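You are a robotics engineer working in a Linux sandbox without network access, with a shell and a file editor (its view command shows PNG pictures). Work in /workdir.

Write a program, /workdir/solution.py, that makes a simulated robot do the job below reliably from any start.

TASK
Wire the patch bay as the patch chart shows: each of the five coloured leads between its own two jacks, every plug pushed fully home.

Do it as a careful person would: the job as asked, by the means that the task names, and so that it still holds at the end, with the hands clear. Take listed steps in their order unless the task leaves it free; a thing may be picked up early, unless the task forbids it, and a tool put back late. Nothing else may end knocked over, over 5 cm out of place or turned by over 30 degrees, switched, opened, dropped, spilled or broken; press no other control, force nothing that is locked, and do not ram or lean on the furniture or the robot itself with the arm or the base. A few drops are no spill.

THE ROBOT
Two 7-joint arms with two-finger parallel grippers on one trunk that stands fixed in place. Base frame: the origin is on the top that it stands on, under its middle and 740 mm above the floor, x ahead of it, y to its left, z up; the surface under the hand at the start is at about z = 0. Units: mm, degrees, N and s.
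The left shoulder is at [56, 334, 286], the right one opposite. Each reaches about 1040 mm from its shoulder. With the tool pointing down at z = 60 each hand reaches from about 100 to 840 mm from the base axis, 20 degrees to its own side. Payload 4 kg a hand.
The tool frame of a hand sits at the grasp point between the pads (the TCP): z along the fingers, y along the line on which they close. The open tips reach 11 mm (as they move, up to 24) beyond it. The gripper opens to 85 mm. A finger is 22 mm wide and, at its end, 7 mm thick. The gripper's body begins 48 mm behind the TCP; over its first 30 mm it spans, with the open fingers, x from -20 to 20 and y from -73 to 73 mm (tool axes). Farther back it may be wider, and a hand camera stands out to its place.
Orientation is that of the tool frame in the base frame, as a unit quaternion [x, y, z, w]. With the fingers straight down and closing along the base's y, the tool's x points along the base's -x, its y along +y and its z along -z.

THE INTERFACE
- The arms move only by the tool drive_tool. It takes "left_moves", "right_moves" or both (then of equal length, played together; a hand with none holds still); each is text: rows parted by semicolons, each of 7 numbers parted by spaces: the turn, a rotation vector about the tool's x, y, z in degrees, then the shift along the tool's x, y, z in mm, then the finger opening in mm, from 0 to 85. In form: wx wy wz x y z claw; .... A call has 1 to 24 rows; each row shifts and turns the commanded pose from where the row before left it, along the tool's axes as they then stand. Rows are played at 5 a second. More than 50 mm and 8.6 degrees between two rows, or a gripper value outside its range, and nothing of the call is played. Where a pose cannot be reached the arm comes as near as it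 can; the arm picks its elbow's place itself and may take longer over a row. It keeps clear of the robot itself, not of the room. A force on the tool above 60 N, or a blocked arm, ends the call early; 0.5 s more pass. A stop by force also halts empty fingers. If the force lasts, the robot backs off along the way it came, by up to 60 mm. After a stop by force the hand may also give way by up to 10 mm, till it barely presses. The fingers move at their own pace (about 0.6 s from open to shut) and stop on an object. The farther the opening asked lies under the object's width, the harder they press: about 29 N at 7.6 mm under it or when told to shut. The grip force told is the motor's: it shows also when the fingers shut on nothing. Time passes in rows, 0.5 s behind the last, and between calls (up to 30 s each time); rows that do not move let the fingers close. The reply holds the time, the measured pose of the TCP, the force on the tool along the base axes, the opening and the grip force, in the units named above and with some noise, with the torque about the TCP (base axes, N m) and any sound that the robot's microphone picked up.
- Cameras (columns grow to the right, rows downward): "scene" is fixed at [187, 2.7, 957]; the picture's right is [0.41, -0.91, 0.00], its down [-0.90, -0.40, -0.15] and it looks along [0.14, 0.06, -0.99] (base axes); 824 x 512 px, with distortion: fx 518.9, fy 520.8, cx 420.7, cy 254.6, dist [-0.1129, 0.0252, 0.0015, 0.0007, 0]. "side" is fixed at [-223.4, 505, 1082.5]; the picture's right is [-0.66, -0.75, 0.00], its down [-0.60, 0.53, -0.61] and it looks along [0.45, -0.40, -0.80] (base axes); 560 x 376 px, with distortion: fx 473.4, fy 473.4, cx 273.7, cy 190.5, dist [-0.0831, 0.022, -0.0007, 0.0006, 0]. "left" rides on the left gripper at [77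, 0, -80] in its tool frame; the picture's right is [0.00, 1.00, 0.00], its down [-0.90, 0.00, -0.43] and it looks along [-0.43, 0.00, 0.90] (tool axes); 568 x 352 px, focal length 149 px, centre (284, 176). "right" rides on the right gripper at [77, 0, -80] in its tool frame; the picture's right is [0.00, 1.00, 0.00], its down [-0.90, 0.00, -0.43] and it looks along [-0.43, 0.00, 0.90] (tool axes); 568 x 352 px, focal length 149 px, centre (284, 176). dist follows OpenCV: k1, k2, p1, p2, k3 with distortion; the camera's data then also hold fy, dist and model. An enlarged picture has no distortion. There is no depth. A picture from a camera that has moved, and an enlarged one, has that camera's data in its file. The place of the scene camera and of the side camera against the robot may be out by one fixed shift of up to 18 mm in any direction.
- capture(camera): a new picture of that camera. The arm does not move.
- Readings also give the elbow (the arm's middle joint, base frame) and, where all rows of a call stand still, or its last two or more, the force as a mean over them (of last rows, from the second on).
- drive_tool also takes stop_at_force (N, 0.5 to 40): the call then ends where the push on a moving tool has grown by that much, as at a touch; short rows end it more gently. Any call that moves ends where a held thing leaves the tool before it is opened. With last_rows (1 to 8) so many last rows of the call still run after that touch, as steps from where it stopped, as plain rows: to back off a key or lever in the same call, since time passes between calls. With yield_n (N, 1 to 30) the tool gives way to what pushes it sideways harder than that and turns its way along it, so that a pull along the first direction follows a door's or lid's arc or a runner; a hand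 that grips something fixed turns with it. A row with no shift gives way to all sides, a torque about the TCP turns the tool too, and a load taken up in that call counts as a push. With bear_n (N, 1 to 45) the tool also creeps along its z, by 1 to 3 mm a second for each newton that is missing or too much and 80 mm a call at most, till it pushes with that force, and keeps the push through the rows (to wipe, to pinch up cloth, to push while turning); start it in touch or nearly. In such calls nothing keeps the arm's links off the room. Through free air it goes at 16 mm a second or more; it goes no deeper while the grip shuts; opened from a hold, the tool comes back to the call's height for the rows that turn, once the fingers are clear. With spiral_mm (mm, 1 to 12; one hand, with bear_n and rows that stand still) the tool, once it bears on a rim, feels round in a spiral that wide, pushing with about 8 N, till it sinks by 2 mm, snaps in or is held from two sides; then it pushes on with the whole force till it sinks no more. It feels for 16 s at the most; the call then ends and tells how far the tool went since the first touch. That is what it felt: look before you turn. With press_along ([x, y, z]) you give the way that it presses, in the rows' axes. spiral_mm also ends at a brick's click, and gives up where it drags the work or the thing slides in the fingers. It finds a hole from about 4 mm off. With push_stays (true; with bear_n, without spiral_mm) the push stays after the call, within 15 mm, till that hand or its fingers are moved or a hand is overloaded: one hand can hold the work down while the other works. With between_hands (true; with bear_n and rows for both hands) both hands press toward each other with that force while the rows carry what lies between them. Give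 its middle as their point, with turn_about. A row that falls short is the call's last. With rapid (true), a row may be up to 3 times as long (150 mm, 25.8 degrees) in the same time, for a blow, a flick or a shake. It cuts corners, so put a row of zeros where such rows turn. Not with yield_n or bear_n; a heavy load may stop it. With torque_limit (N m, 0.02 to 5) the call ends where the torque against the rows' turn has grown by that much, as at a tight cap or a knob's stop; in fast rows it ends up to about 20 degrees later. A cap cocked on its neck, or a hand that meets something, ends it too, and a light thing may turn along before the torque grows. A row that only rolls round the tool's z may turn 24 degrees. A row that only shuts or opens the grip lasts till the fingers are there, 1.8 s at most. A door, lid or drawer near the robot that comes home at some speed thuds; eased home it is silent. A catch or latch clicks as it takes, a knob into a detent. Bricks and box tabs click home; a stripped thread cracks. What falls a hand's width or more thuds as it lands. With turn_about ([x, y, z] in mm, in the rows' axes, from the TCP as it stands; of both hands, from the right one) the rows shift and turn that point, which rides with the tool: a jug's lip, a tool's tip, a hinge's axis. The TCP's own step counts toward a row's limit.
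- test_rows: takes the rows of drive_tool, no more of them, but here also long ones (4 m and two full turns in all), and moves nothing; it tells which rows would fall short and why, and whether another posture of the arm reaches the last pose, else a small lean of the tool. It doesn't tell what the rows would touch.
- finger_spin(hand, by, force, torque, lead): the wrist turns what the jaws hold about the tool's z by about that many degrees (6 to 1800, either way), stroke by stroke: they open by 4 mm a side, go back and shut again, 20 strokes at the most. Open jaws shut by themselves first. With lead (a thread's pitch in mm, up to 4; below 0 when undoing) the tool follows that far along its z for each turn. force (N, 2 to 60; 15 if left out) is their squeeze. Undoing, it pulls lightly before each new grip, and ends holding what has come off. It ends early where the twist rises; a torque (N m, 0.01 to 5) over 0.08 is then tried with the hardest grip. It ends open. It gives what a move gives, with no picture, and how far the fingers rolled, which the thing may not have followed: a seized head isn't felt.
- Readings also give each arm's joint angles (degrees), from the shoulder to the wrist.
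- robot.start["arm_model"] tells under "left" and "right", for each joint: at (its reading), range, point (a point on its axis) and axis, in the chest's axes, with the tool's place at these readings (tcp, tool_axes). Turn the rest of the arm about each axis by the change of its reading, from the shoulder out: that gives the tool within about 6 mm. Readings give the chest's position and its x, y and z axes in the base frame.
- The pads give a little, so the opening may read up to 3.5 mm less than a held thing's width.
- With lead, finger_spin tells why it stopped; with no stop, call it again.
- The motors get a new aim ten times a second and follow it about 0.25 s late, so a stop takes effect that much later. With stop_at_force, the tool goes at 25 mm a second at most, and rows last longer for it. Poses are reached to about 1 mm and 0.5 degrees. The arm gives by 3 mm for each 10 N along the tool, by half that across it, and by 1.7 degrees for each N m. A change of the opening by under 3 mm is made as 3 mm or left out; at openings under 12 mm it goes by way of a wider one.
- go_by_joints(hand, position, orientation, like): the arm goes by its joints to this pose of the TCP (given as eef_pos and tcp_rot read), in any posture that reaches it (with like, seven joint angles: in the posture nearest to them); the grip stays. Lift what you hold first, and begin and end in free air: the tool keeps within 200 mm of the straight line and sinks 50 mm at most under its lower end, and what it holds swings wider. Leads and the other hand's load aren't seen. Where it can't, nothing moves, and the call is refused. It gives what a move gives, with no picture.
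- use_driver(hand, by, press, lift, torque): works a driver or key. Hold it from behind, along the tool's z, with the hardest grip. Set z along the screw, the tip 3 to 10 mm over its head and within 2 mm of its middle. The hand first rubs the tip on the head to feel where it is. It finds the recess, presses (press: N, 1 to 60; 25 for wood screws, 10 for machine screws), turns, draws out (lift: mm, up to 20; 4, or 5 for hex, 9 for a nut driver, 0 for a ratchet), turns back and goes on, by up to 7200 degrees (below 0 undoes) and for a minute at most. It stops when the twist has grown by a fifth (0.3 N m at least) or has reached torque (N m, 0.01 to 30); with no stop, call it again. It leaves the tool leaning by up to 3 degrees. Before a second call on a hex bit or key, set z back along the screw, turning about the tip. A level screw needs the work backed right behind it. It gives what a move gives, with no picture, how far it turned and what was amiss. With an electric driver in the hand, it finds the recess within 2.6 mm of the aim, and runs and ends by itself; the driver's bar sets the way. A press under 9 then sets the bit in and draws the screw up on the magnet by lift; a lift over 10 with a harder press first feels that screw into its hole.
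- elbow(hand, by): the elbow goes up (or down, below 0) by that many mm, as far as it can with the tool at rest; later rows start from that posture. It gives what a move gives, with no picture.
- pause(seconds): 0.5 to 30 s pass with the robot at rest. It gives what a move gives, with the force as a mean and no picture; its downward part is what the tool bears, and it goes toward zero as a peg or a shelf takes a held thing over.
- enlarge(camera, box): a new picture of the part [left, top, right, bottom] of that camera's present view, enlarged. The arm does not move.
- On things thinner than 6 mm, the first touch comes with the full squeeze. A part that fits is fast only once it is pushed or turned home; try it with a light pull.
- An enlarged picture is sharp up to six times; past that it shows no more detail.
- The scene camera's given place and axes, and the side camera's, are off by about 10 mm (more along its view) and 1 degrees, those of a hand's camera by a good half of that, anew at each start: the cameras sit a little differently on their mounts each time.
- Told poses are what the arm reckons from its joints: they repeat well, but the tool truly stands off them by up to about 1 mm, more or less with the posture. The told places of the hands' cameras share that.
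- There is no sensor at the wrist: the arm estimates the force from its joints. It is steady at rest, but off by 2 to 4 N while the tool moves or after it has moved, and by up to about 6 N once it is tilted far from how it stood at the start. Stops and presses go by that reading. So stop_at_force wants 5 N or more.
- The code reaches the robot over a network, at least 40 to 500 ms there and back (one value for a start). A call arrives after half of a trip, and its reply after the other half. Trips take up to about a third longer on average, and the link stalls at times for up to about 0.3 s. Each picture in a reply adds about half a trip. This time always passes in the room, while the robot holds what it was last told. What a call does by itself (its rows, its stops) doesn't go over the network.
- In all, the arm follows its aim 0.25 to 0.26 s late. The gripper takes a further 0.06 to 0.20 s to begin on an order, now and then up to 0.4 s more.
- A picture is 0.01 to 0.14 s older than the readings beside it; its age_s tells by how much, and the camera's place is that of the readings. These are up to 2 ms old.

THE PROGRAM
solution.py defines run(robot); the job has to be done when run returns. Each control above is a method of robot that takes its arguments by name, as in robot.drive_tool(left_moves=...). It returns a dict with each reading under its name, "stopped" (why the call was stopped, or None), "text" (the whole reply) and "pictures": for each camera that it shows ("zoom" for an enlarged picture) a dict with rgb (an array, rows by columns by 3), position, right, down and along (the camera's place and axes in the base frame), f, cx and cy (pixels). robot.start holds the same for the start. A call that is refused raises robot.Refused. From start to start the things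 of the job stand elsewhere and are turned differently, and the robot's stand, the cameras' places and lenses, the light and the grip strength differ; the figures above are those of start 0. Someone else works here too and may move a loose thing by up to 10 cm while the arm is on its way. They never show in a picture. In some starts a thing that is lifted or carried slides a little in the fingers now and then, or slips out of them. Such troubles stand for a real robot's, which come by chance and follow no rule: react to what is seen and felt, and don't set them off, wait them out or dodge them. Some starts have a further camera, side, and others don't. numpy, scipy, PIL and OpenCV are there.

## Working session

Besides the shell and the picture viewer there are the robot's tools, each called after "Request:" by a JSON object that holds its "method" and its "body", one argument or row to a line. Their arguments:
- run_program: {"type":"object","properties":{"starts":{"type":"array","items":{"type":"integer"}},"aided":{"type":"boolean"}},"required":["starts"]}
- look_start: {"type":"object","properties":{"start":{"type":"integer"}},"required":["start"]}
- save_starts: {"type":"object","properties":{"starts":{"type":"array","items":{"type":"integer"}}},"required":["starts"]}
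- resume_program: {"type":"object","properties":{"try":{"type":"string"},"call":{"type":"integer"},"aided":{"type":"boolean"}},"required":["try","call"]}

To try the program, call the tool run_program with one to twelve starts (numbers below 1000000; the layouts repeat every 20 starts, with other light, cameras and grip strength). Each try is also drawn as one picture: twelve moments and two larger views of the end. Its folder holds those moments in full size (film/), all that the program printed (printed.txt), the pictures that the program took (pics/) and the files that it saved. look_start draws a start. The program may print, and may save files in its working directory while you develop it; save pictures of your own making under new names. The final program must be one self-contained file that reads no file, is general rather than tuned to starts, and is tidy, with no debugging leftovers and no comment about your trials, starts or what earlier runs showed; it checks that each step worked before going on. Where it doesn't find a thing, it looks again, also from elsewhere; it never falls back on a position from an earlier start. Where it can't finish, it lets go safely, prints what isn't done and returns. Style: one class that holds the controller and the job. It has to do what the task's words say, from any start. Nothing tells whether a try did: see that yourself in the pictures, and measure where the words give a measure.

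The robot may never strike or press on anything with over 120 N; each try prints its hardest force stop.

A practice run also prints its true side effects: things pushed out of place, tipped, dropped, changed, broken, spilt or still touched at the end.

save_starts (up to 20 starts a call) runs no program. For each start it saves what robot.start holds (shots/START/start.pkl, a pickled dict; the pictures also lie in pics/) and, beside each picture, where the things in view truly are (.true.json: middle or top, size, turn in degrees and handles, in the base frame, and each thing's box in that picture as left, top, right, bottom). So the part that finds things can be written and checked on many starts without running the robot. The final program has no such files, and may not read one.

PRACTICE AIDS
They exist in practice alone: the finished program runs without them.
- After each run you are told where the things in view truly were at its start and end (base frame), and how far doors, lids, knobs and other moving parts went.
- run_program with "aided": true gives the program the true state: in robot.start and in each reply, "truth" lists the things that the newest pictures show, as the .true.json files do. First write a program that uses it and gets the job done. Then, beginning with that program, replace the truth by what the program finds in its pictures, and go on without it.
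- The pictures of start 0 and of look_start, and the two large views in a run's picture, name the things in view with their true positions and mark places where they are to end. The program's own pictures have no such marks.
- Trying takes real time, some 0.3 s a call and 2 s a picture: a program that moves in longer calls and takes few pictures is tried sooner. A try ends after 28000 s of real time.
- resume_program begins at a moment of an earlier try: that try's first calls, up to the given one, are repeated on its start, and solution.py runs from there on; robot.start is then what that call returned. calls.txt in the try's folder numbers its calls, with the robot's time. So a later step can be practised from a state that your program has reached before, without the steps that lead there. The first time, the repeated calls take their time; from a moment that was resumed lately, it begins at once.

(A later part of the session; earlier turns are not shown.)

```bash
cd /workdir && cat src/c_move.py src/d_see.py
```

```text
    # ------------------------------------------------------------ motion

    def row_texts(self, hand, stances, step=45.0, turn=7.5):
        """The rows that take the hand from where it is through the stances."""
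        rows = in_rows([self.stance(hand, stances[0][3]), *stances], step, turn)
        axes = axes_of(rows)
        back = axes[:-1].transpose(0, 2, 1)
        turns = Rotation.from_matrix(back @ axes[1:]).as_rotvec(degrees=True) if len(rows) > 1 else []
        shifts = (back @ np.diff(rows[:, :3], axis=0)[..., None])[..., 0]
        return [" ".join(f"{x:.3f}" for x in (*w, *s, self.openings[hand])) for w, s in zip(turns, shifts)]

    def drive(self, hand, rows, **guard):
        """Plays rows; False if the robot stopped them early."""
        for first in range(0, len(rows), 24):
            self.readings = self.robot.drive_tool(**{hand + "_moves": ";".join(rows[first:first + 24])}, **guard)
            self.snapped |= "snap" in self.readings["text"]
            if self.readings["stopped"]:
                return False
        return True

    def move(self, hand, stances, step=45.0, turn=7.5, **guard):
        """Goes through the stances; False if the hand did not arrive."""
        if not self.drive(hand, self.row_texts(hand, stances, step, turn), **guard):
            return False
        miss = self.stance(hand, stances[-1][3]) - stances[-1]
        return np.linalg.norm(miss[:3]) < 5 and np.linalg.norm(miss[3:]) < 3

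    def set_fingers(self, hand, opening):
        self.openings[hand] = opening
        self.drive(hand, [f"0 0 0 0 0 0 {opening}"] * 2)

    def begin(self, plan):
        """Brings the hand to the first stance of a chosen plan."""
        hand, lead_in = plan["hand"], plan["lead_in"]
        self.parked.discard(hand)
        if plan["swing"] is not None:
            self.move(hand, [raised(self.stance(hand), SAFE_Z)])
            try:
                self.readings = self.robot.go_by_joints(
                    hand=hand, position=lead_in[0][:3].tolist(), like=np.degrees(plan["swing"]).tolist(),
                    orientation=Rotation.from_matrix(axes_of(lead_in[0])).as_quat().tolist())
            except self.robot.Refused:
                return False
        return self.move(hand, [*lead_in, plan["route"][0]])

    def park(self, hand):
        """Draws a hand up beside its own shoulder, on the side away from the other arm."""
        if hand in self.parked:
            return
        side = 1 if hand == "left" else -1
        foot = self.models[hand]["points"][1] * [1, 1, 0]
        heading = self.stance(hand)[3]
        options = []
        for bearing in side * np.arange(-15.0, 91.0, 15.0):
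            for turn in (0, -60, 60, -120, 120, 180):
                stance = np.r_[foot + 260 * level(bearing) + 400 * UP, heading + turn, 0, 0]
                if self.route_clearance(hand, [stance]) > 40:
                    options.append({"hand": hand, "route": [stance], "cost": abs(bearing - 75 * side) / 20})
        plan = self.choose(options)
        if plan and self.begin(plan):
            self.parked.add(hand)

    def take_turn(self, hand):
        """Clears the other arm out of this one's way."""
        self.park(HANDS[hand == "left"])
        self.active = hand

    # ------------------------------------------------------------ pictures

    def corrected(self, picture, mount):
        """The picture with its camera's place and axes set right by a mount's shift and turn."""
        axes = np.column_stack([picture["right"], picture["down"], picture["along"]])
        right, down, along = (axes @ Rotation.from_rotvec(mount[3:], degrees=True).as_matrix()).T
        return dict(picture, position=picture["position"] + axes @ mount[:3], right=right, down=down, along=along)

    def told_camera(self, hand):
        """The hand's camera as it stands now, from its place on the tool at the start."""
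        start = self.robot.start
        first = start["pictures"][hand]
        place, axes = self.tool(hand)
        turn = axes @ Rotation.from_quat(start[hand + "_tcp_rot"]).as_matrix().T
        return dict(first, position=place + turn @ (first["position"] - start[hand + "_eef_pos"]),
                    **{axis: turn @ first[axis] for axis in ("right", "down", "along")})

    def photograph(self, hand, points, radius):
        """An enlarged picture of these points and of what lies within the radius round them."""
        mount = self.mounts.get(hand, np.zeros(6))
        camera = self.corrected(self.told_camera(hand), mount)
        around = np.reshape(points, (-1, 1, 3)) + radius * np.array(
            [camera["right"], -camera["right"], camera["down"], -camera["down"]])
        pixels = project(camera, around.reshape(-1, 3))
        size = np.array(camera["rgb"].shape[1::-1], float)
        low, high = np.clip(pixels.min(0), 0, size), np.clip(pixels.max(0), 0, size)
        half = size / 2 * np.clip(((high - low) / size).max(), 1 / 6, 1)
        middle = np.clip((low + high) / 2, half, size - half)
        box = [int(x) for x in np.rint(np.r_[middle - half, middle + half])]
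        told = self.robot.enlarge(camera=hand, box=box)["pictures"]["zoom"]
        return dict(self.corrected(told, mount), cast=self.casts.get(hand))

    def views_of(self, hand, target, distance, slants=(0.0, 20.0, 35.0), sweep=0.0):
        """Options that hold the hand's camera this far from a target and then sweep it sideways."""
        options = []
        for heading in self.stance(hand)[3] + np.arange(-180.0, 180.0, 22.5):
            for slant in slants:
                stance = stance_with(CAMERA_AT + [0, 0, distance], target, heading, slant)
                route = side_steps(stance, sweep)
                if self.route_clearance(hand, route) > 10:
                    options.append({"hand": hand, "route": route, "cost": slant / 30 + self.loop_cost(stance[None])[0]})
        return options

    def fresh_view(self, hand, options, seen_from):
        """Goes to the view that differs most from the last few, and adds it to them; False if there is none."""
        for option in options if seen_from else ():
            apart = Rotation.from_matrix(axes_of(option["route"][0])) * Rotation.concatenate(seen_from[-4:]).inv()
            option["cost"] = -np.minimum(np.degrees(apart.magnitude()), 100).min() / 15
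        plan = self.choose(options)
        if plan:
            self.begin(plan)
            seen_from.append(Rotation.from_matrix(self.tool(hand)[1]))
        return bool(plan)

    def search(self, score, start, spread, rounds=12, count=200):
        """Climbs a score by random trials in a narrowing cloud; the best trial and its score."""
        best, cloud = np.array(start, float), np.diag(np.square(spread, dtype=float))
        for _ in range(rounds):
            trials = self.random.multivariate_normal(best, cloud, count)
            trials[0] = best
            scores = score(trials)
            order = np.argsort(-scores)
            steps = trials[order[:count // 8]] - best
            best, cloud = trials[order[0]], 0.25 * cloud + 0.6 * steps.T @ steps / len(steps)
        return best, scores[order[0]]

    # ------------------------------------------------------------ the bay

    @staticmethod
    def ring_map(grey, step):
        """How much each pixel of a top view looks like the middle of a jack, from -1 to 1."""
        reach = int(11 / step)
        radius = np.hypot(*np.mgrid[-reach:reach + 1, -reach:reach + 1]) * step
        ring = (ramp(radius, 2.7, 4.3) * ramp(radius, 8.8, 7.2)).astype(np.float32)
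        seen = cv2.erode((grey > 0).astype(np.float32), np.ones(radius.shape))
        return np.pad(cv2.matchTemplate(grey, ring, cv2.TM_CCOEFF_NORMED), reach) * seen

    def find_bay(self, picture, middle, half):
        """The bay's x, y and heading from its grid of jacks, the share of them that show, and the grid's scale."""
        step = 1.5
        points = grid(np.add(half, 114), step) + np.r_[middle, BAY_TOP]
        rings = ramp(self.ring_map(sample(picture, log_grey(picture), points), step), 0.35, 0.75)
        rings = cv2.GaussianBlur(cv2.dilate(rings, np.ones((3, 3))), (0, 0), 0.7)
        edge, (rows, cols) = int(114 / step), rings.shape
        best = (None, -1.0, 1.0)
        for heading in np.arange(-200.0, -20.0, 1.5):
            for scale in (0.92, 0.96, 1.0, 1.04, 1.08):
                offsets = np.rint(scale * JACKS @ turned(heading).T / step).astype(int)
                total = sum(rings[edge + j:rows - edge + j, edge + i:cols - edge + i] for i, j, _ in offsets)
                _, share, _, (col, row) = cv2.minMaxLoc(total / len(JACKS))
                if share > best[1]:
                    best = (np.r_[points[row + edge, col + edge, :2], heading], share, scale)
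        return best

    def ring_sightings(self, picture, bay, scale):
        """The jacks that show plainly in a picture, and their pixels."""
        step, axes = 0.33, turned(bay[2])
        marks, pixels = [], []
        for jack in JACKS:
            middle = np.r_[bay[:2], BAY_TOP] + scale * axes @ jack
            grey = sample(picture, log_grey(picture), middle + scale * grid((19, 19), step) @ axes.T)
            quality, offset = self.peak(self.ring_map(grey, step))
            if quality > 0.7 and grey.min() > 0:
                marks.append(jack)
                pixels.append(project(picture, middle + scale * axes @ np.r_[offset * step, 0]))
        return np.reshape(marks, (-1, 3)), np.reshape(pixels, (-1, 2))

    @staticmethod
    def peak(match):
        """The height of a map's peak and its place from the map's middle, to a part of a pixel."""
        _, height, _, (col, row) = cv2.minMaxLoc(match)
        if not (0 < row < match.shape[0] - 1 and 0 < col < match.shape[1] - 1):
            return 0.0, np.zeros(2)
        lines = np.array([match[row, col - 1:col + 2], match[row - 1:row + 2, col]])
        fine = (lines[:, 2] - lines[:, 0]) / np.maximum(4 * lines[:, 1] - 2 * lines[:, 0] - 2 * lines[:, 2], 1e-9)
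        return height, [col, row] + fine - (np.array(match.shape[::-1]) - 1) / 2

    @staticmethod
    def top_points(pose, marks):
        """Marks of the bay's top in the base frame, for a pose of x, y, heading, rise and two tilts."""
        tilt = Rotation.from_rotvec([pose[4], pose[5], 0], degrees=True).as_matrix()
        return np.r_[pose[:2], BAY_TOP + pose[3]] + marks @ (turned(pose[2]) @ tilt).T

    def calibrate(self, hand):
        """Looks at the jacks from several sides and works out how the hand's camera sits on its mount."""
        sightings, seen_from = [], []
        for count in range(12):
            distance, slants = (230.0, (-40.0, -30.0)) if count % 2 else (290.0, (0.0, 20.0, 35.0))
            if not self.fresh_view(hand, self.views_of(hand, self.on_bay(np.zeros(3)), distance, slants), seen_from):
                continue
            for radius in (60.0, 170.0):
                picture = self.photograph(hand, self.on_bay(JACKS), radius)
                bay, share, scale = self.find_bay(picture, self.bay[:2], (130, 130))
                if share > 0.6:
                    self.bay = bay
                    marks, pixels = self.ring_sightings(picture, bay, scale)
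                    sightings += [(picture, marks, pixels)] * (len(marks) >= 6)
                    break
            if len(sightings) >= 6 and self.fit_mount(hand, sightings[-6:]):
                return True
        return False

    def fit_mount(self, hand, sightings):
        """Fits the camera's mount and the bay's pose to sightings of the jacks; False if they disagree."""
        def misses(x):
            return [(project(self.corrected(picture, x[:6]), self.top_points(x[6:], marks)) - pixels).ravel()
                    for picture, marks, pixels in sightings]

        def misfit(x):
            return np.r_[np.concatenate(misses(x)), x[:3] / 20, x[3:6] / 3, x[9] / 1.5, x[10:] / 0.5]

        x = least_squares(misfit, np.r_[np.zeros(6), self.bay, np.zeros(3)], loss="soft_l1").x
        sightings = [(picture, *self.ring_sightings(self.corrected(picture, x[:6]), x[6:9], 1.0))
                     for picture, _, _ in sightings]
        x = least_squares(misfit, x, loss="soft_l1", f_scale=0.5).x
        self.last_quality = [np.abs(miss).mean() if len(miss) else 9 for miss in misses(x)]
        if any(len(miss) < 8 or np.abs(miss).mean() > 0.8 for miss in misses(x)):
            return False
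        self.mounts[hand], self.bay = x[:6], x[6:9]
        pictures = [self.corrected(picture, x[:6]) for picture, _, _ in sightings]
        self.learn_top(hand, pictures, self.top_points(x[6:], grid(BAY_HALF - [14, 3], MAP_STEP)))
        return True

    def learn_top(self, hand, pictures, points):
        """Notes the camera's cast on the bay's grey top and, the first time, the print on that top."""
        colours = np.vstack([sample(picture, picture["rgb"], points[::8, ::8]).reshape(-1, 3) for picture in pictures])
        self.casts[hand] = np.median(log_hue(colours[colours.max(1) > 0])[:2], 1)
        if self.print_map is None:
            details = [fine_detail(sample(picture, log_grey(picture), points), 4 / MAP_STEP) for picture in pictures]
            self.print_map = np.mean(details, 0).astype(np.float32)

    def match_top(self, picture, bay, reach, shrink, window=np.s_[:, :]):
        """How well the print on the bay's top fits a picture near a pose, and the shift that fits best."""
        step = MAP_STEP * shrink
        known = cv2.GaussianBlur(self.print_map, (0, 0), shrink / 2)[window][::shrink, ::shrink]
        corner = grid(BAY_HALF - [14, 3], MAP_STEP)[window][0, 0]
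        border = int(reach / step)
        rows, cols = np.mgrid[-border:known.shape[0] + border, -border:known.shape[1] + border] * step
        points = self.top_points(np.r_[bay, 0, 0, 0], corner + np.stack([cols, rows, 0 * rows], -1))
        grey = cv2.GaussianBlur(log_grey(picture), (0, 0), shrink / 3)
        seen = fine_detail(sample(picture, grey, points), 4 / step)
        energy = cv2.matchTemplate(seen * seen, np.ones_like(known), cv2.TM_CCORR)
        own = np.sum(known * known)
        quality, offset = self.peak(cv2.matchTemplate(seen, known, cv2.TM_CCORR) / np.sqrt(own * np.maximum(energy, own)))
        return quality, (turned(bay[2]) @ np.r_[offset * step, 0])

    def track_bay(self, picture, reach=12, turns=np.arange(-2.0, 2.1, 1.0), least=0.25):
        """Brings the bay's pose up to date from a picture; False if it doesn't show there."""
        poses = self.bay + np.outer(turns, UP)
        qualities, shifts = zip(*(self.match_top(picture, pose, reach, 3) for pose in poses))
        best = int(np.argmax(qualities))
        self.last_quality = qualities[best]
        if qualities[best] < least or best in (0, len(poses) - 1):
            return False
        low, high, next_high = qualities[best - 1:best + 2]
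        turn = (turns[1] - turns[0]) * (next_high - low) / (4 * high - 2 * low - 2 * next_high)
        self.bay = poses[best] + shifts[best] + turn * UP
        return True

    def look_for_bay(self, hand):
        """Checks on the bay from where the hand is, far round its last pose if need be; whether it shows."""
        picture = self.photograph(hand, self.on_bay(JACKS), 130.0)
        return self.track_bay(picture) or self.track_bay(picture, 140, np.arange(-90.0, 90.1, 1.5), 0.28)

    def jack_place(self, picture, jack):
        """Where a jack is, from the print and the rings near it."""
        col, row = np.rint((JACKS[jack, :2] + BAY_HALF - [14, 3]) / MAP_STEP).astype(int)
        reach = int(42 / MAP_STEP)
        window = np.s_[max(row - reach, 0):row + reach, max(col - reach, 0):col + reach]
        quality, shift = self.match_top(picture, self.bay, 4, 1, window)
        self.last_quality = (self.last_quality, quality, shift)
        return self.on_bay(JACKS[jack]) + (shift if quality > 0.25 else 0)

    # ------------------------------------------------------------ the chart

    @staticmethod
    def on_chart(charts, spots):
        """Spots of the chart's face, counted from the middle of its diagram, for a batch of chart poses."""
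        up_face = spots[:, 1] + CHART_PANEL_AT
        local = np.column_stack([spots[:, 0], up_face * np.sin(CHART_LEAN), up_face * np.cos(CHART_LEAN)])
        return (charts * [1, 1, 0])[:, None] + local @ turned(charts[:, 2]).transpose(0, 2, 1)

    def find_chart(self, pictures):
        """The chart's x, y and heading, from its dark diagram on the pale card, and how plainly it shows."""
        along = np.linspace(-0.9, 0.9, 8)
        rim = np.vstack([[(t, s) for t in along for s in (-1, 1)], [(s, t) for t in along[1:-1] for s in (-1, 1)]])
        normals = np.where(np.abs(rim) == 1, rim, 0)
        dark = [rim * CHART_PANEL_HALF - normals * inset for inset in (3, 8)]
        pale = [rim * CHART_PANEL_HALF + normals * [wide, high] for wide, high in ((4, 3), (30, 5), (65, 4))]
        greys = [cv2.GaussianBlur(log_grey(picture), (0, 0), 1.0) for picture in pictures]

        def score(charts):
            total = 0.0
            for picture, grey in zip(pictures, greys):
                inside = sample(picture, grey, self.on_chart(charts, np.vstack(dark))).reshape(len(charts), 2, -1)
                outside = sample(picture, grey, self.on_chart(charts, np.vstack(pale))).reshape(len(charts), 3, -1)
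                contrast = ramp(outside[:, :, None] - inside[:, None], 0.1, 0.8) * (inside[:, None] > 0)
                total = total + contrast.mean((1, 2, 3))
            return total / len(pictures)

        aside, behind, turn = np.meshgrid(np.arange(-260, 261, 20), np.arange(90, 350, 6), np.arange(-21, 22, 6))
        places = self.on_bay(np.stack([aside, behind, 0 * turn], -1).reshape(-1, 3))
        charts = np.column_stack([places[:, :2], self.bay[2] + turn.ravel()])
        starts = charts[np.argsort(-score(charts))[:4]]
        return max((self.search(score, start, [8, 8, 3]) for start in starts), key=lambda found: found[1])

    def read_chart(self, picture):
        """Each colour's two jacks, from the dots of the diagram; None if they don't read plainly."""
        spots = (CHART_DOTS[:, None] + grid((3, 3), 1.5)[..., :2].reshape(-1, 2)).reshape(-1, 2)
        colours = sample(picture, picture["rgb"], self.on_chart(self.chart[None], spots)).reshape(len(JACKS), -1, 3)
        red, blue, light = log_hue(np.median(colours, 1), picture["cast"])
        names = list(HUES)
        hues = np.array([HUES[name] for name in names for _ in range(2)])
        cost = np.hypot(red[:, None] - hues[:, 0], blue[:, None] - hues[:, 1])
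        whites = [name == "white" for name in names for _ in range(2)]
        cost[:, whites] += (light.max() - light)[:, None]
        dots, slots = linear_sum_assignment(cost)
        if cost[dots, slots].max() > 0.55:
            return None
        return {name: sorted(dots[slots // 2 == k].tolist()) for k, name in enumerate(names)}
```

```bash
cd /workdir && cat src/e_plugs.py
```

```text
    # ------------------------------------------------------------ the plugs

    @staticmethod
    def tint_map(picture, colour):
        """For each pixel, how much it has a lead's colour and how dark it is."""
        red, blue, light = log_hue(cv2.GaussianBlur(picture["rgb"], (0, 0), 0.7), picture["cast"])
        usual = np.percentile(light, 60)
        hue = np.array(HUES[colour])
        if colour == "white":
            tint = ramp(np.hypot(red - hue[0], blue - hue[1]), 0.24, 0.1) * ramp(light, usual - 0.45, usual - 0.1)
        else:
            along = (red * hue[0] + blue * hue[1]) / np.hypot(*hue)
            tint = ramp(along / np.hypot(*hue), 0.4, 0.68) * ramp(along / (np.hypot(red, blue) + 1e-6), 0.8, 0.92)
        return np.dstack([tint, ramp(light, usual - 0.25, usual - 0.8)]).astype(np.float32)

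    @staticmethod
    def plug_score(picture, tints, plugs):
        """How well each of a batch of plug poses fits a picture: about 1 for a true one, 0 for none."""
        middle, axis = plugs[:, :3], pin_way(plugs)
        sight = unit(middle - picture["position"])
        across = unit(np.cross(axis, sight) + 1e-9)
        away, lengthwise = np.cross(across, axis), np.cross(sight, across)
        facing = np.sign(np.sum(axis * sight, 1))[:, None]
        frame = np.stack([axis, across, -facing * away, lengthwise], 1)

        def side(sign, margins):
            return [(t, sign * (BARREL_RADIUS + m), 0, 0) for t in (-15, -9, -3, 3, 9, 15) for m in margins]

        def ends(margins):
            return [(t * BARREL_HALF, s * 5.0, t * 4.9, t * m) for t in (-1, 1) for s in (-1, 1) for m in margins]

        def mean_at(spots):
            return sample(picture, tints, middle[:, None] + np.array(spots, float) @ frame).mean(1)

        inner, outer = (-0.6, -2.0, -5.0), (0.6, 2.0, 4.5)
        inside, beyond = mean_at(side(-1, inner) + side(1, inner) + 2 * ends(inner)), mean_at(ends(outer))
        beside = np.sort([mean_at(side(sign, outer))[:, 0] for sign in (-1, 1)], 0)     # its twin may lie on one side
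        boot, pin = (mean_at([(t * end, 0, 0, 0) for t in (21, 23, 25)]) for end in (-1, 1))
        return inside[:, 0] - 0.5 * beyond[:, 0] - [0.4, 0.1] @ beside + 0.2 * (boot[:, 1] - pin[:, 1])

    @staticmethod
    def edge_map(picture, blur):
        """For each pixel, the products of the colour gradients, taken against the light round it: xx, xy and yy."""
        light = np.square(picture["rgb"].astype(np.float32) + 8)
        image, gain = cv2.GaussianBlur(light, (0, 0), blur), cv2.GaussianBlur(light, (0, 0), blur + 3) ** -0.75
        gx, gy = (cv2.Scharr(image, -1, *order) * gain * (blur / 128) for order in ((1, 0), (0, 1)))
        return np.dstack([(gx * gx).sum(2), (gx * gy).sum(2), (gy * gy).sum(2)])

    @staticmethod
    def edge_score(picture, edges, plugs):
        """How strong the edges are along the outline of each of a batch of plug poses."""
        middle, axis = plugs[:, None, :3], pin_way(plugs)[:, None]
        t, aside, off, weights, slope = OUTLINE.T
        centres = middle + t[:, None] * axis
        sight = unit(centres - picture["position"])
        across = unit(np.cross(axis, sight) + 1e-9)
        away = np.cross(across, axis)
        side = np.where(OUTLINE_KIND == 1, -np.sign(t * np.sum(axis * sight, -1)), -1.0)
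        points = centres + aside[:, None] * across + (side * off)[..., None] * away
        tangents = np.where(OUTLINE_KIND[:, None] == 0, axis + slope[:, None] * across, unit(
            off[:, None] * across - (side * aside)[..., None] * away))
        x, y = np.moveaxis(unit(project(picture, points + tangents) - project(picture, points) + 1e-9), -1, 0)
        xx, xy, yy = np.moveaxis(sample(picture, edges, points, cv2.INTER_CUBIC), -1, 0)
        normal = np.sqrt(np.maximum(y * y * xx - 2 * x * y * xy + x * x * yy, 0))
        along = np.sqrt(np.maximum(x * x * xx + 2 * x * y * xy + y * y * yy, 0))
        return np.log1p(np.maximum(normal - 0.7 * along, 0) / 0.25) @ weights / weights.sum()

    def floor_under(self, points):
        return BAY_TOP * np.all(np.abs(self.in_bay(points)[..., :2]) < BAY_HALF, -1)

    def barrel_rays(self, picture, tints):
        """Rays from the camera to the blobs of a colour that are as thick as a barrel."""
        barrel = picture["f"] * 2 * BARREL_RADIUS / picture["position"][2]
        blobs = cv2.GaussianBlur(tints[..., 0], (0, 0), barrel / 2.2) - cv2.GaussianBlur(tints[..., 0], (0, 0), 2 * barrel)
        size = int(1.5 * barrel) | 1
        rows, cols = np.nonzero((blobs == cv2.dilate(blobs, np.ones((size, size)))) & (blobs > 0.27))
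        best = np.argsort(-blobs[rows, cols])[:12]
        rays = ray_of(picture, np.column_stack([cols[best], rows[best]]))
        return rays[rays[:, 2] < -0.2]

    def plug_scorer(self, pictures, colour):
        """A function that scores plug poses in these pictures: by colour, or by blurred or sharp edges too."""
        tints = [self.tint_map(picture, colour) for picture in pictures]
        for picture in pictures:
            if "edges" not in picture:
                picture["edges"] = [self.edge_map(picture, blur) for blur in (2.2, 1.0)]

        def score(plugs, sharpness=None):
            fits = [self.plug_score(picture, tint, plugs) for picture, tint in zip(pictures, tints)]
            fit = (np.mean(fits, 0) + np.min(fits, 0)) / 2
            if sharpness is None:
                return fit
            edges = [self.edge_score(picture, picture["edges"][sharpness], plugs) for picture in pictures]
            return np.mean(edges, 0) + (1.0, 0.4)[sharpness] * fit

        return score, tints

    def find_plugs(self, pictures, colour):
        """The plugs of a colour that a pair of pictures shows, each with its score, the plainest first."""
        fit_of, tints = self.plug_scorer(pictures, colour)

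        def score(plugs, sharpness=None):
            ends = plug_points(plugs, (-BARREL_HALF, BARREL_HALF, PIN_TIP - 3))
            sunk = np.maximum([4.0, 4.0, 0.0] + self.floor_under(ends) * [1, 1, 0] - ends[..., 2], 0).max(1)
            return fit_of(plugs, sharpness) - 0.02 * sunk

        def polish(start):
            rough, _ = self.search(lambda plugs: score(plugs, 0), start, [1.5, 1.5, 2.5, 4, 9], rounds=6, count=100)
            return self.search(lambda plugs: score(plugs, 1), rough, [0.5, 0.5, 1, 1, 3], rounds=9, count=100)

        def rough_fit(origin, ray):
            """The best fit on or right beside a ray that is none of the plugs known so far."""
            trials = np.column_stack([origin + np.outer((heights - origin[2]) / ray[2], ray), headings, rises])
            flat = trials[heights == heights[0]]
            aside = np.pad(np.cross(UP, level(flat[:, 3])), ((0, 0), (0, 2))) * BARREL_RADIUS
            trials = np.vstack([trials, flat + aside, flat - aside])
            for plug in known:
                trials = trials[np.linalg.norm(np.cross(trials[:, :3] - origin, unit(plug[:3] - origin)), axis=1) > 11]
            scores = score(trials) - 0.001 * np.abs(trials[:, 4]) if len(trials) else np.zeros(1)
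            best = (None, 0.0)
            for _ in range(4):
                if scores.max() > 0.35 and best[1] < 0.8:
                    start = trials[np.argmax(scores)]
                    best = max(best, self.search(score, start, [3, 3, 3, 8, 10], rounds=6, count=80), key=lambda pair: pair[1])
                    scores[np.abs(wrap(trials[:, 3] - start[3])) < 45] = 0.0
            return best

        def is_new(plug):
            return self.chart_distance(plug[:3]) > 5 and all(
                to_segment(plug_points(plug, (-8, 0, 8)), *plug_points(other, (-45, BARREL_HALF))).min() > 10 for other in known)

        heights, headings, rises = (x.ravel() for x in np.meshgrid(
            np.r_[7.0, 14:130:8], np.arange(0, 360, 20.0), [0, -30, 30, -60, -85]))
        known = [self.seated_plug(jack) for jack in self.seated]
        found = []
        for picture, tint in zip(pictures, tints):
            for ray in self.barrel_rays(picture, tint):
                for _ in range(2):
                    plug, fit = rough_fit(picture["position"], ray)
                    if fit < 0.6 or not is_new(plug):
                        break
                    tilts = (0, -25, -50, -75) if plug[2] > 18 else (0,)
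                    plug, edges = max((polish(np.r_[plug[:3], plug[3] + turn, tilt]) for turn in (0, 180) for tilt in tilts),
                                      key=lambda pair: pair[1])
                    if is_new(plug):
                        known.append(plug)
                        found.append((plug, fit_of(plug[None])[0], edges))
        return sorted(found, key=lambda each: -each[1])

    def seated_plug(self, jack):
        return np.r_[self.on_bay(JACKS[jack]) + UP * BARREL_HALF, 0.0, -90.0]

    def open_jacks(self, colour):
        return [jack for jack in self.wiring[colour] if jack not in self.seated]

    def loose_plugs(self, pictures, colour):
        """The plugs of a colour that show plainly in a pair of pictures and are not seated."""
        plugs = [plug for plug, fit, edges in self.find_plugs(pictures, colour) if fit > 0.68 and edges > 1.35]
        return [self.settled(plug, pictures) for plug in plugs[:len(self.open_jacks(colour))]]

    def settled(self, plug, pictures):
        """A plug that seems near the surface under it, moved along the line of sight to rest on that surface."""
        ends = plug_points(plug, (-BARREL_HALF, BARREL_HALF, PIN_TIP - 2))
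        thickness = np.array([BARREL_RADIUS, BARREL_RADIUS, 0]) * np.cos(np.radians(plug[4])) + [0, 0, 2.5]
        gap = np.min(ends[:, 2] - thickness - self.floor_under(ends))
        sight = plug[:3] - np.mean([picture["position"] for picture in pictures], 0)
        if abs(gap) > np.linalg.norm(sight) / 70:
            return plug
        return np.r_[plug[:3] - gap * sight / min(sight[2], -0.5 * np.linalg.norm(sight)), plug[3:]]

    def take_pair(self, hand, route, target, radius):
        """Pictures of a target from each of two stances, or None if the hand doesn't get there."""
        pictures = []
        for stance in route:
            if not self.move(hand, [stance]):
                return None
            pictures.append(self.photograph(hand, target, radius))
        return pictures

    def note_plugs(self, pictures, colours):
        """Brings what is known of the loose plugs of these colours up to date from a pair of pictures."""
        def in_view(plug):
            pixels = np.array([project(picture, plug[:3]) / picture["rgb"].shape[1::-1] for picture in pictures])
            return np.all((pixels > 0.08) & (pixels < 0.92))

        for colour in colours:
            seen = self.loose_plugs(pictures, colour)
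            unseen = [old for old in self.loose[colour]
                      if not in_view(old) and all(np.linalg.norm(old[:3] - new[:3]) > 15 for new in seen)]
            self.loose[colour] = (seen + unseen)[:len(self.open_jacks(colour))]
            self.desk += [plug[:2] for plug in seen if plug[2] < 10]

    def survey(self, target, radius=190.0, distance=360.0):
        """Looks down on a spot of the desk and notes the bay and the loose plugs; False if no hand can."""
        for hand in (self.active, HANDS[self.active == "left"]):
            if hand != self.active:
                if hand not in self.mounts or not self.choose(self.views_of(hand, target, distance, sweep=90.0)):
                    break
                self.take_turn(hand)
            plan = self.choose(self.views_of(hand, target, distance, sweep=90.0))
            pictures = plan and self.begin(plan) and self.take_pair(hand, plan["route"], target, radius)
            if pictures:
                if not self.track_bay(pictures[1]):
                    self.look_for_bay(hand)
                self.note_plugs(pictures, [colour for colour in self.wiring if self.open_jacks(colour)])
                return True
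        return False

    def search_desk(self, colours, near, enough=2):
        """Surveys spot after spot, beginning near a place, until the loose plugs of these colours are known."""
        spots = self.on_bay(np.array([[x, y, -BAY_TOP] for x, y in (
            (225, -40), (-225, -40), (40, 130), (0, -150), (0, 0), (-190, 110), (230, 110), (-180, -170), (180, -170),
            (380, -30), (-380, -30), (0, -280))], float))
        order = np.arange(len(spots)) * 1000.0 if near is None else np.linalg.norm(spots - near, axis=1)
        for spot in spots[np.argsort(order)]:
            if all(len(self.loose[colour]) >= min(enough, len(self.open_jacks(colour))) for colour in colours):
                return
            self.survey(spot)

    def measure_hold(self, hand, hold):
        """How the plug sits in the fingers now, if it was last known to sit in this hold."""
        place, axes = self.tool(hand)
        picture = self.photograph(hand, place + np.array([held_point(hold, t) for t in (-26, 46)]) @ axes.T, 16.0)
        edges = [self.edge_map(picture, blur) for blur in (2.2, 1.0)]
        contact = held_point(hold, -AHEAD)

        def score(holds, sharpness):
            ways = hold_way(holds)
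            way = ways @ axes.T
            plugs = np.column_stack([place + holds[:, :3] @ axes.T, heading_of(way), np.degrees(np.arcsin(way[:, 2]))])
            moved = held_point(holds, -AHEAD) - contact
            along = np.sum(moved * ways, 1)
            changes = np.column_stack([np.linalg.norm((moved - along[:, None] * ways)[:, ::2], axis=1) / 0.8, along / 2.5,
                                       moved[:, 1] / 1.0, (holds[:, 3:] - hold[3:]) / 2.0])
            return self.edge_score(picture, edges[sharpness], plugs) - 0.025 * np.log1p(changes ** 2 / 3).sum(1)

        def moved_by(turn, slide):
            start = hold + [0, 0, 0, turn, 0]
            start[:3] = contact + (AHEAD + slide) * hold_way(start)
            return start

        def polish(start):
            return self.search(lambda holds: score(holds, 1), start, [0.7, 0.3, 0.7, 2, 0.7], rounds=10, count=120)

        starts = [moved_by(turn, slide) for turn in (-26, -13, 0, 13, 26, 40) for slide in (-6, -2, 2, 7, 12)]
        rough = [self.search(lambda holds: score(holds, 0), start, [1.5, 0.6, 1.5, 4, 1.5], rounds=4, count=64) for start in starts]
        rough.sort(key=lambda pair: -pair[1])
        found, fit = max((polish(start) for start, _ in rough[:6]), key=lambda pair: pair[1])
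        sight = unit(found[:3] - CAMERA_AT)
        found, fit = max([(found, fit)] + [polish(found + np.r_[deeper * sight, turn, 0])
                                           for deeper, turn in ((-6, 0), (-3, 0), (3, 0), (6, 0), (-2, -5), (2, 5))],
                         key=lambda pair: pair[1])
        self.last_hold = (found, 0, fit)
        return found if fit > 1.0 else None
```

```bash
cd /workdir && cat src/f_plan.py
```

```text
    # ------------------------------------------------------------ grasps

    @staticmethod
    def hold_for(angle, depth=6.0):
        """The hold with the plug at this angle and its axis this deep in the pads."""
        way = hold_way(np.array([0.0, 0.0, 0.0, angle, 0.0]))
        down = np.sign(angle) * np.array([-way[2], 0.0, way[0]])
        line = (abs(down[0]) * PAD_HALF + down[2] * PAD_END - depth) * down + np.outer(np.arange(-40, 40, 0.1), way)
        on_pad = line[(np.abs(line[:, 0]) <= PAD_HALF) & (line[:, 2] <= PAD_END)]
        return np.r_[on_pad.mean(0) + AHEAD * way, angle, 0.0]

    @staticmethod
    def grasp_stance(plug, hold, roll=0.0):
        """The stances that take plugs in a hold, rolled about the plug's axis from right above it."""
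        way, held = pin_way(plug), hold_way(hold)
        across, roll = np.cross(UP, level(plug[..., 3])), np.radians(roll)[..., None]
        down = np.cos(roll) * np.cross(across, way) + np.sin(roll) * across
        held_down = np.sign(hold[3]) * unit(np.array([-held[2], 0, held[0]]))
        axes = (np.stack([np.broadcast_to(way, down.shape), down, np.cross(way, down)], -1)
                @ np.array([held, held_down, np.cross(held, held_down)]))
        return stance_of(plug[..., :3] - axes @ held_point(hold), axes)

    def grasps(self, hand, plug, angle, margin=2.0):
        """The grasps of a plug at an angle that have room, each as deep as the things round it allow."""
        tips = np.array([[x, y, PAD_END] for x in (-PAD_HALF, PAD_HALF) for y in (-GAP / 2 - 7, GAP / 2 + 7)])
        others = [other for plugs in self.loose.values() for other in plugs if np.linalg.norm(other[:3] - plug[:3]) > 10]
        rolls, found = np.arange(-180.0, 180.0, 6.0), {}
        for depth in np.arange(3.0, 8.1, 0.5):
            hold = self.hold_for(angle, depth)
            stances = self.grasp_stance(plug, hold, rolls)
            axes = axes_of(stances)
            corners = stances[:, None, :3] + tips @ axes.transpose(0, 2, 1)
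            fits = np.flatnonzero(np.all(corners[..., 2] > self.floor_under(corners) + 0.7, 1)
                                  & (axes[:, 2, 2] < -0.3) & (np.abs(stances[:, 4]) < 45))
            rooms = self.hand_clearance(hand, stances[fits, :3], axes[fits])
            balls = stances[fits, None, :3] + HAND_BALLS[:, :3] @ axes[fits].transpose(0, 2, 1)
            crowds = np.full(len(fits), 20.0)
            for other in others:
                apart = to_segment(balls, *plug_points(other, (BOOT_END, PIN_TIP - 5))) - HAND_BALLS[:, 3]
                crowds = np.minimum(crowds, apart.min(1) - BARREL_RADIUS)
            costs = (1.5 * ramp(rooms, 8, 0) + 2 * ramp(crowds, 3, -5) + max(6 - depth, 0) / 2 - depth / 50
                     + np.abs(stances[fits, 4]) / 30 + self.loop_cost(stances[fits]))
            for k, room, cost in zip(fits, rooms, costs):
                if room > margin and (k not in found or cost < found[k]["cost"]):
                    found[k] = {"stance": stances[k], "hold": hold, "roll": rolls[k], "cost": cost}
        return sorted(found.values(), key=lambda grasp: grasp["cost"])

    def keep_reachable(self, hand, choices):
        return [choice for choice, can in zip(choices, self.reachable(hand, [c["stance"] for c in choices])) if can]

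    def best_grasps(self, hand, plug, angle, count):
        """A few reachable grasps that differ plainly in their roll, each with the route down to it."""
        kept = []
        for grasp in self.keep_reachable(hand, self.grasps(hand, plug, angle)):
            if len(kept) < count and all(abs(wrap(grasp["roll"] - other["roll"])) > 20 for other in kept):
                route = self.approach(hand, grasp["stance"])
                kept += [dict(grasp, route=route)] if route else []
        return kept

    def approach(self, hand, stance):
        """The stances from the two for a last look at a plug down to its grasp; None if there is no room."""
        for rise in (0.0, 30.0, 60.0):
            looks = side_steps(shifted(stance, rise * UP - (95 + rise) * axes_of(stance)[:, 2]), 50.0)
            route = [*looks, shifted(stance, (40 + rise) * UP), stance]
            if self.route_clearance(hand, looks) > 8 and self.route_clearance(hand, route) >= 0:
                return route
        return None

    # ------------------------------------------------------------ ways for a held plug

    def insertions(self, hand, jack, hold, margin=0.0):
        """The ways to stand a held plug in a jack that leave the hand room: its stance at home, and a cost."""
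        tip, home = held_point(hold, PIN_TIP), self.on_bay(JACKS[jack]) - UP * PIN_LENGTH
        stances = np.array([stance_with(tip, home, heading, -hold[3], hold[4])
                            for heading in self.bay[2] + np.arange(0, 360, 15)])
        rooms = self.hand_clearance(hand, stances[:, :3], axes_of(stances))
        costs = 2 * ramp(rooms, 7, 0) + self.loop_cost(stances)
        return [{"stance": stance, "cost": cost} for stance, cost, room in zip(stances, costs, rooms) if room >= margin]

    def homes(self, hand, colour, hold, margin=0.0):
        """The insertions of a held plug, in each open jack of its lead, that the arm can reach."""
        return self.keep_reachable(hand, [dict(way, jack=jack) for jack in self.open_jacks(colour)
                                          for way in self.insertions(hand, jack, hold, margin)])

    @staticmethod
    def over(home):
        """The stance in which a plug is held right over the jack that it is home in at this one."""
        return shifted(home, UP * (PIN_LENGTH + HOVER))

    @staticmethod
    def windings(stance, heading):
        """A stance once for each sensible way of turning to it from a heading."""
        turns = [turn for turn in wrap(stance[3] - heading) + np.array([-360, 0, 360]) if abs(turn) < 240]
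        return [np.r_[stance[:3], heading + turn, stance[4:]] for turn in turns]

    def lifted(self, stance, colour, height):
        """A stance raised to a height, or as far as the cord lets it where the lead's other plug is seated."""
        for jack in self.wiring[colour]:
            if jack in self.seated:
                away = np.linalg.norm(stance[:2] - self.on_bay(JACKS[jack])[:2])
                height = min(height, 90 + np.sqrt(max(CORD_REACH ** 2 - away ** 2, 80 ** 2)))
        return raised(stance, height)

    def deliveries(self, colour, start, homes, others):
        """Options that carry a plug from a stance, over the cords of the finished leads, to one of these homes."""
        options = []
        for way in homes:
            drag = sum(np.linalg.norm(other[:2] - self.on_bay(JACKS[way["jack"]])[:2]) for other in others) / 100
            for home in self.windings(way["stance"], start[3]):
                for height, cost in ((SAFE_Z + 10, 0.0), (180.0, 2.0)) if len(self.seated) > 1 else ((180.0, 0.0),):
                    over = self.over(home)
                    route = [self.lifted(start, colour, height), self.lifted(over, colour, height), over, home]
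                    options.append({"jack": way["jack"], "route": route,
                                    "cost": way["cost"] + drag + cost + abs(home[3] - start[3]) / 120})
        return options

    def resting_places(self, hand, colour, plug):
        """Flat poses near a plug, on open desk and within its cord's reach, that suit a grasp for its jack."""
        others = [other for plugs in self.loose.values() for other in plugs if other is not plug]
        anchors = [self.on_bay(JACKS[jack]) for jack in self.wiring[colour] if jack in self.seated]
        spots = np.r_[plug[:2], BARREL_RADIUS] + grid((200, 200), 25).reshape(-1, 3)
        known = np.vstack([*self.desk, [0, 0], self.chart[:2], self.on_bay(grid(BAY_HALF, 67).reshape(-1, 3))[:, :2]])
        desk = cv2.convexHull(known.astype(np.float32))
        poses = np.array([[*spot, plug[3] + turn, 0] for spot in spots for turn in np.arange(-150, 181, 30.0)
                          if cv2.pointPolygonTest(desk, tuple(spot[:2]), True) > -10]).reshape(-1, 5)
        lengths = plug_points(poses, (-60, -20, 20, 55))
        good = np.minimum(self.room_distance(lengths), self.body_distance(hand, lengths)).min(1) > 25
        for other in others:
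            good &= to_segment(lengths, *plug_points(other, (BOOT_END, PIN_TIP))).min(1) > 35
        costs = np.linalg.norm(poses[:, :2] - plug[:2], axis=1) / 80 + np.abs(poses[:, 3] - plug[3]) / 90
        for end in anchors + [other[:3] for other in self.loose[colour] if other is not plug]:
            slack = end - lengths[:, 0]
            good &= np.linalg.norm(slack, axis=1) < 200
            costs += ramp(np.sum(unit(slack) * pin_way(poses), 1), -0.2, 0.8)
        if not good.any():
            return []
        poses, costs, usual = poses[good], costs[good], self.hold_for(45.0)
        stances = self.grasp_stance(poses, usual)
        handover = np.full(len(poses), np.inf)
        for taker in self.mounts:
            if self.homes(taker, colour, usual, 2.0):
                free = np.flatnonzero(self.hand_clearance(taker, stances[:, :3], axes_of(stances)) > 18)
                free = free[self.reachable(taker, stances[free])]
                handover[free] = np.minimum(handover[free], 0.0 if taker == hand else 1.0 + 3 * len(anchors))
        costs += handover + self.loop_cost(stances)
        return [(poses[k], costs[k]) for k in np.argsort(costs)[:25] if np.isfinite(costs[k])]

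    def layings(self, colour, plug, start, hold, places):
        """Options that carry a plug from a stance to one of these resting places."""
        options = []
        for place, cost in places:
            way = plug_points(np.linspace(plug, place, 10)[2:], (BOOT_END, 0, PIN_TIP))
            height = start[2] + 30 if plug[2] < 45 and self.room_distance(way).min() > 4 else SAFE_Z
            for end in self.windings(self.grasp_stance(place + [0, 0, 2, 0, 0], hold), start[3]):
                route = [self.lifted(start, colour, height), self.lifted(end, colour, height), end]
                options.append({"route": route, "place": place, "cost": cost + (height == SAFE_Z)})
        return options

    def picks(self, hand, colour):
        """Options that take one of a lead's loose plugs straight to one of its open jacks."""
        options = []
        for angle, angle_cost in INSERTION_ANGLES:
            homes = self.homes(hand, colour, self.hold_for(angle), 2.0)
            for plug in self.loose[colour] if homes else ():
                others = [other for other in self.loose[colour] if other is not plug]
                for grasp in self.best_grasps(hand, plug, angle, 4):
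                    options += [dict(way, hand=hand, plug=plug, grasp=grasp, route=grasp["route"] + way["route"],
                                     cost=angle_cost + grasp["cost"] + way["cost"])
                                for way in self.deliveries(colour, grasp["stance"], homes, others)]
        return options

    def shifts(self, hand, colour):
        """Options that take one of a lead's loose plugs to where it can be grasped anew for its jack."""
        options = []
        for plug in self.loose[colour]:
            places = self.resting_places(hand, colour, plug)
            grasps = [dict(grasp, cost=grasp["cost"] + abs(abs(angle) - 90) / 90 + 2 * (angle < 0))
                      for angle in (45.0, 70.0, 90.0, 110.0, 135.0, -45.0, -70.0, -90.0, -110.0, -135.0)
                      for grasp in self.best_grasps(hand, plug, angle, 2)]
            for grasp in sorted(grasps, key=lambda each: each["cost"])[:8]:
                options += [dict(way, hand=hand, plug=plug, grasp=grasp, route=grasp["route"] + way["route"],
                                 cost=grasp["cost"] + way["cost"])
                            for way in self.layings(colour, plug, grasp["stance"], grasp["hold"], places)]
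        return options
```

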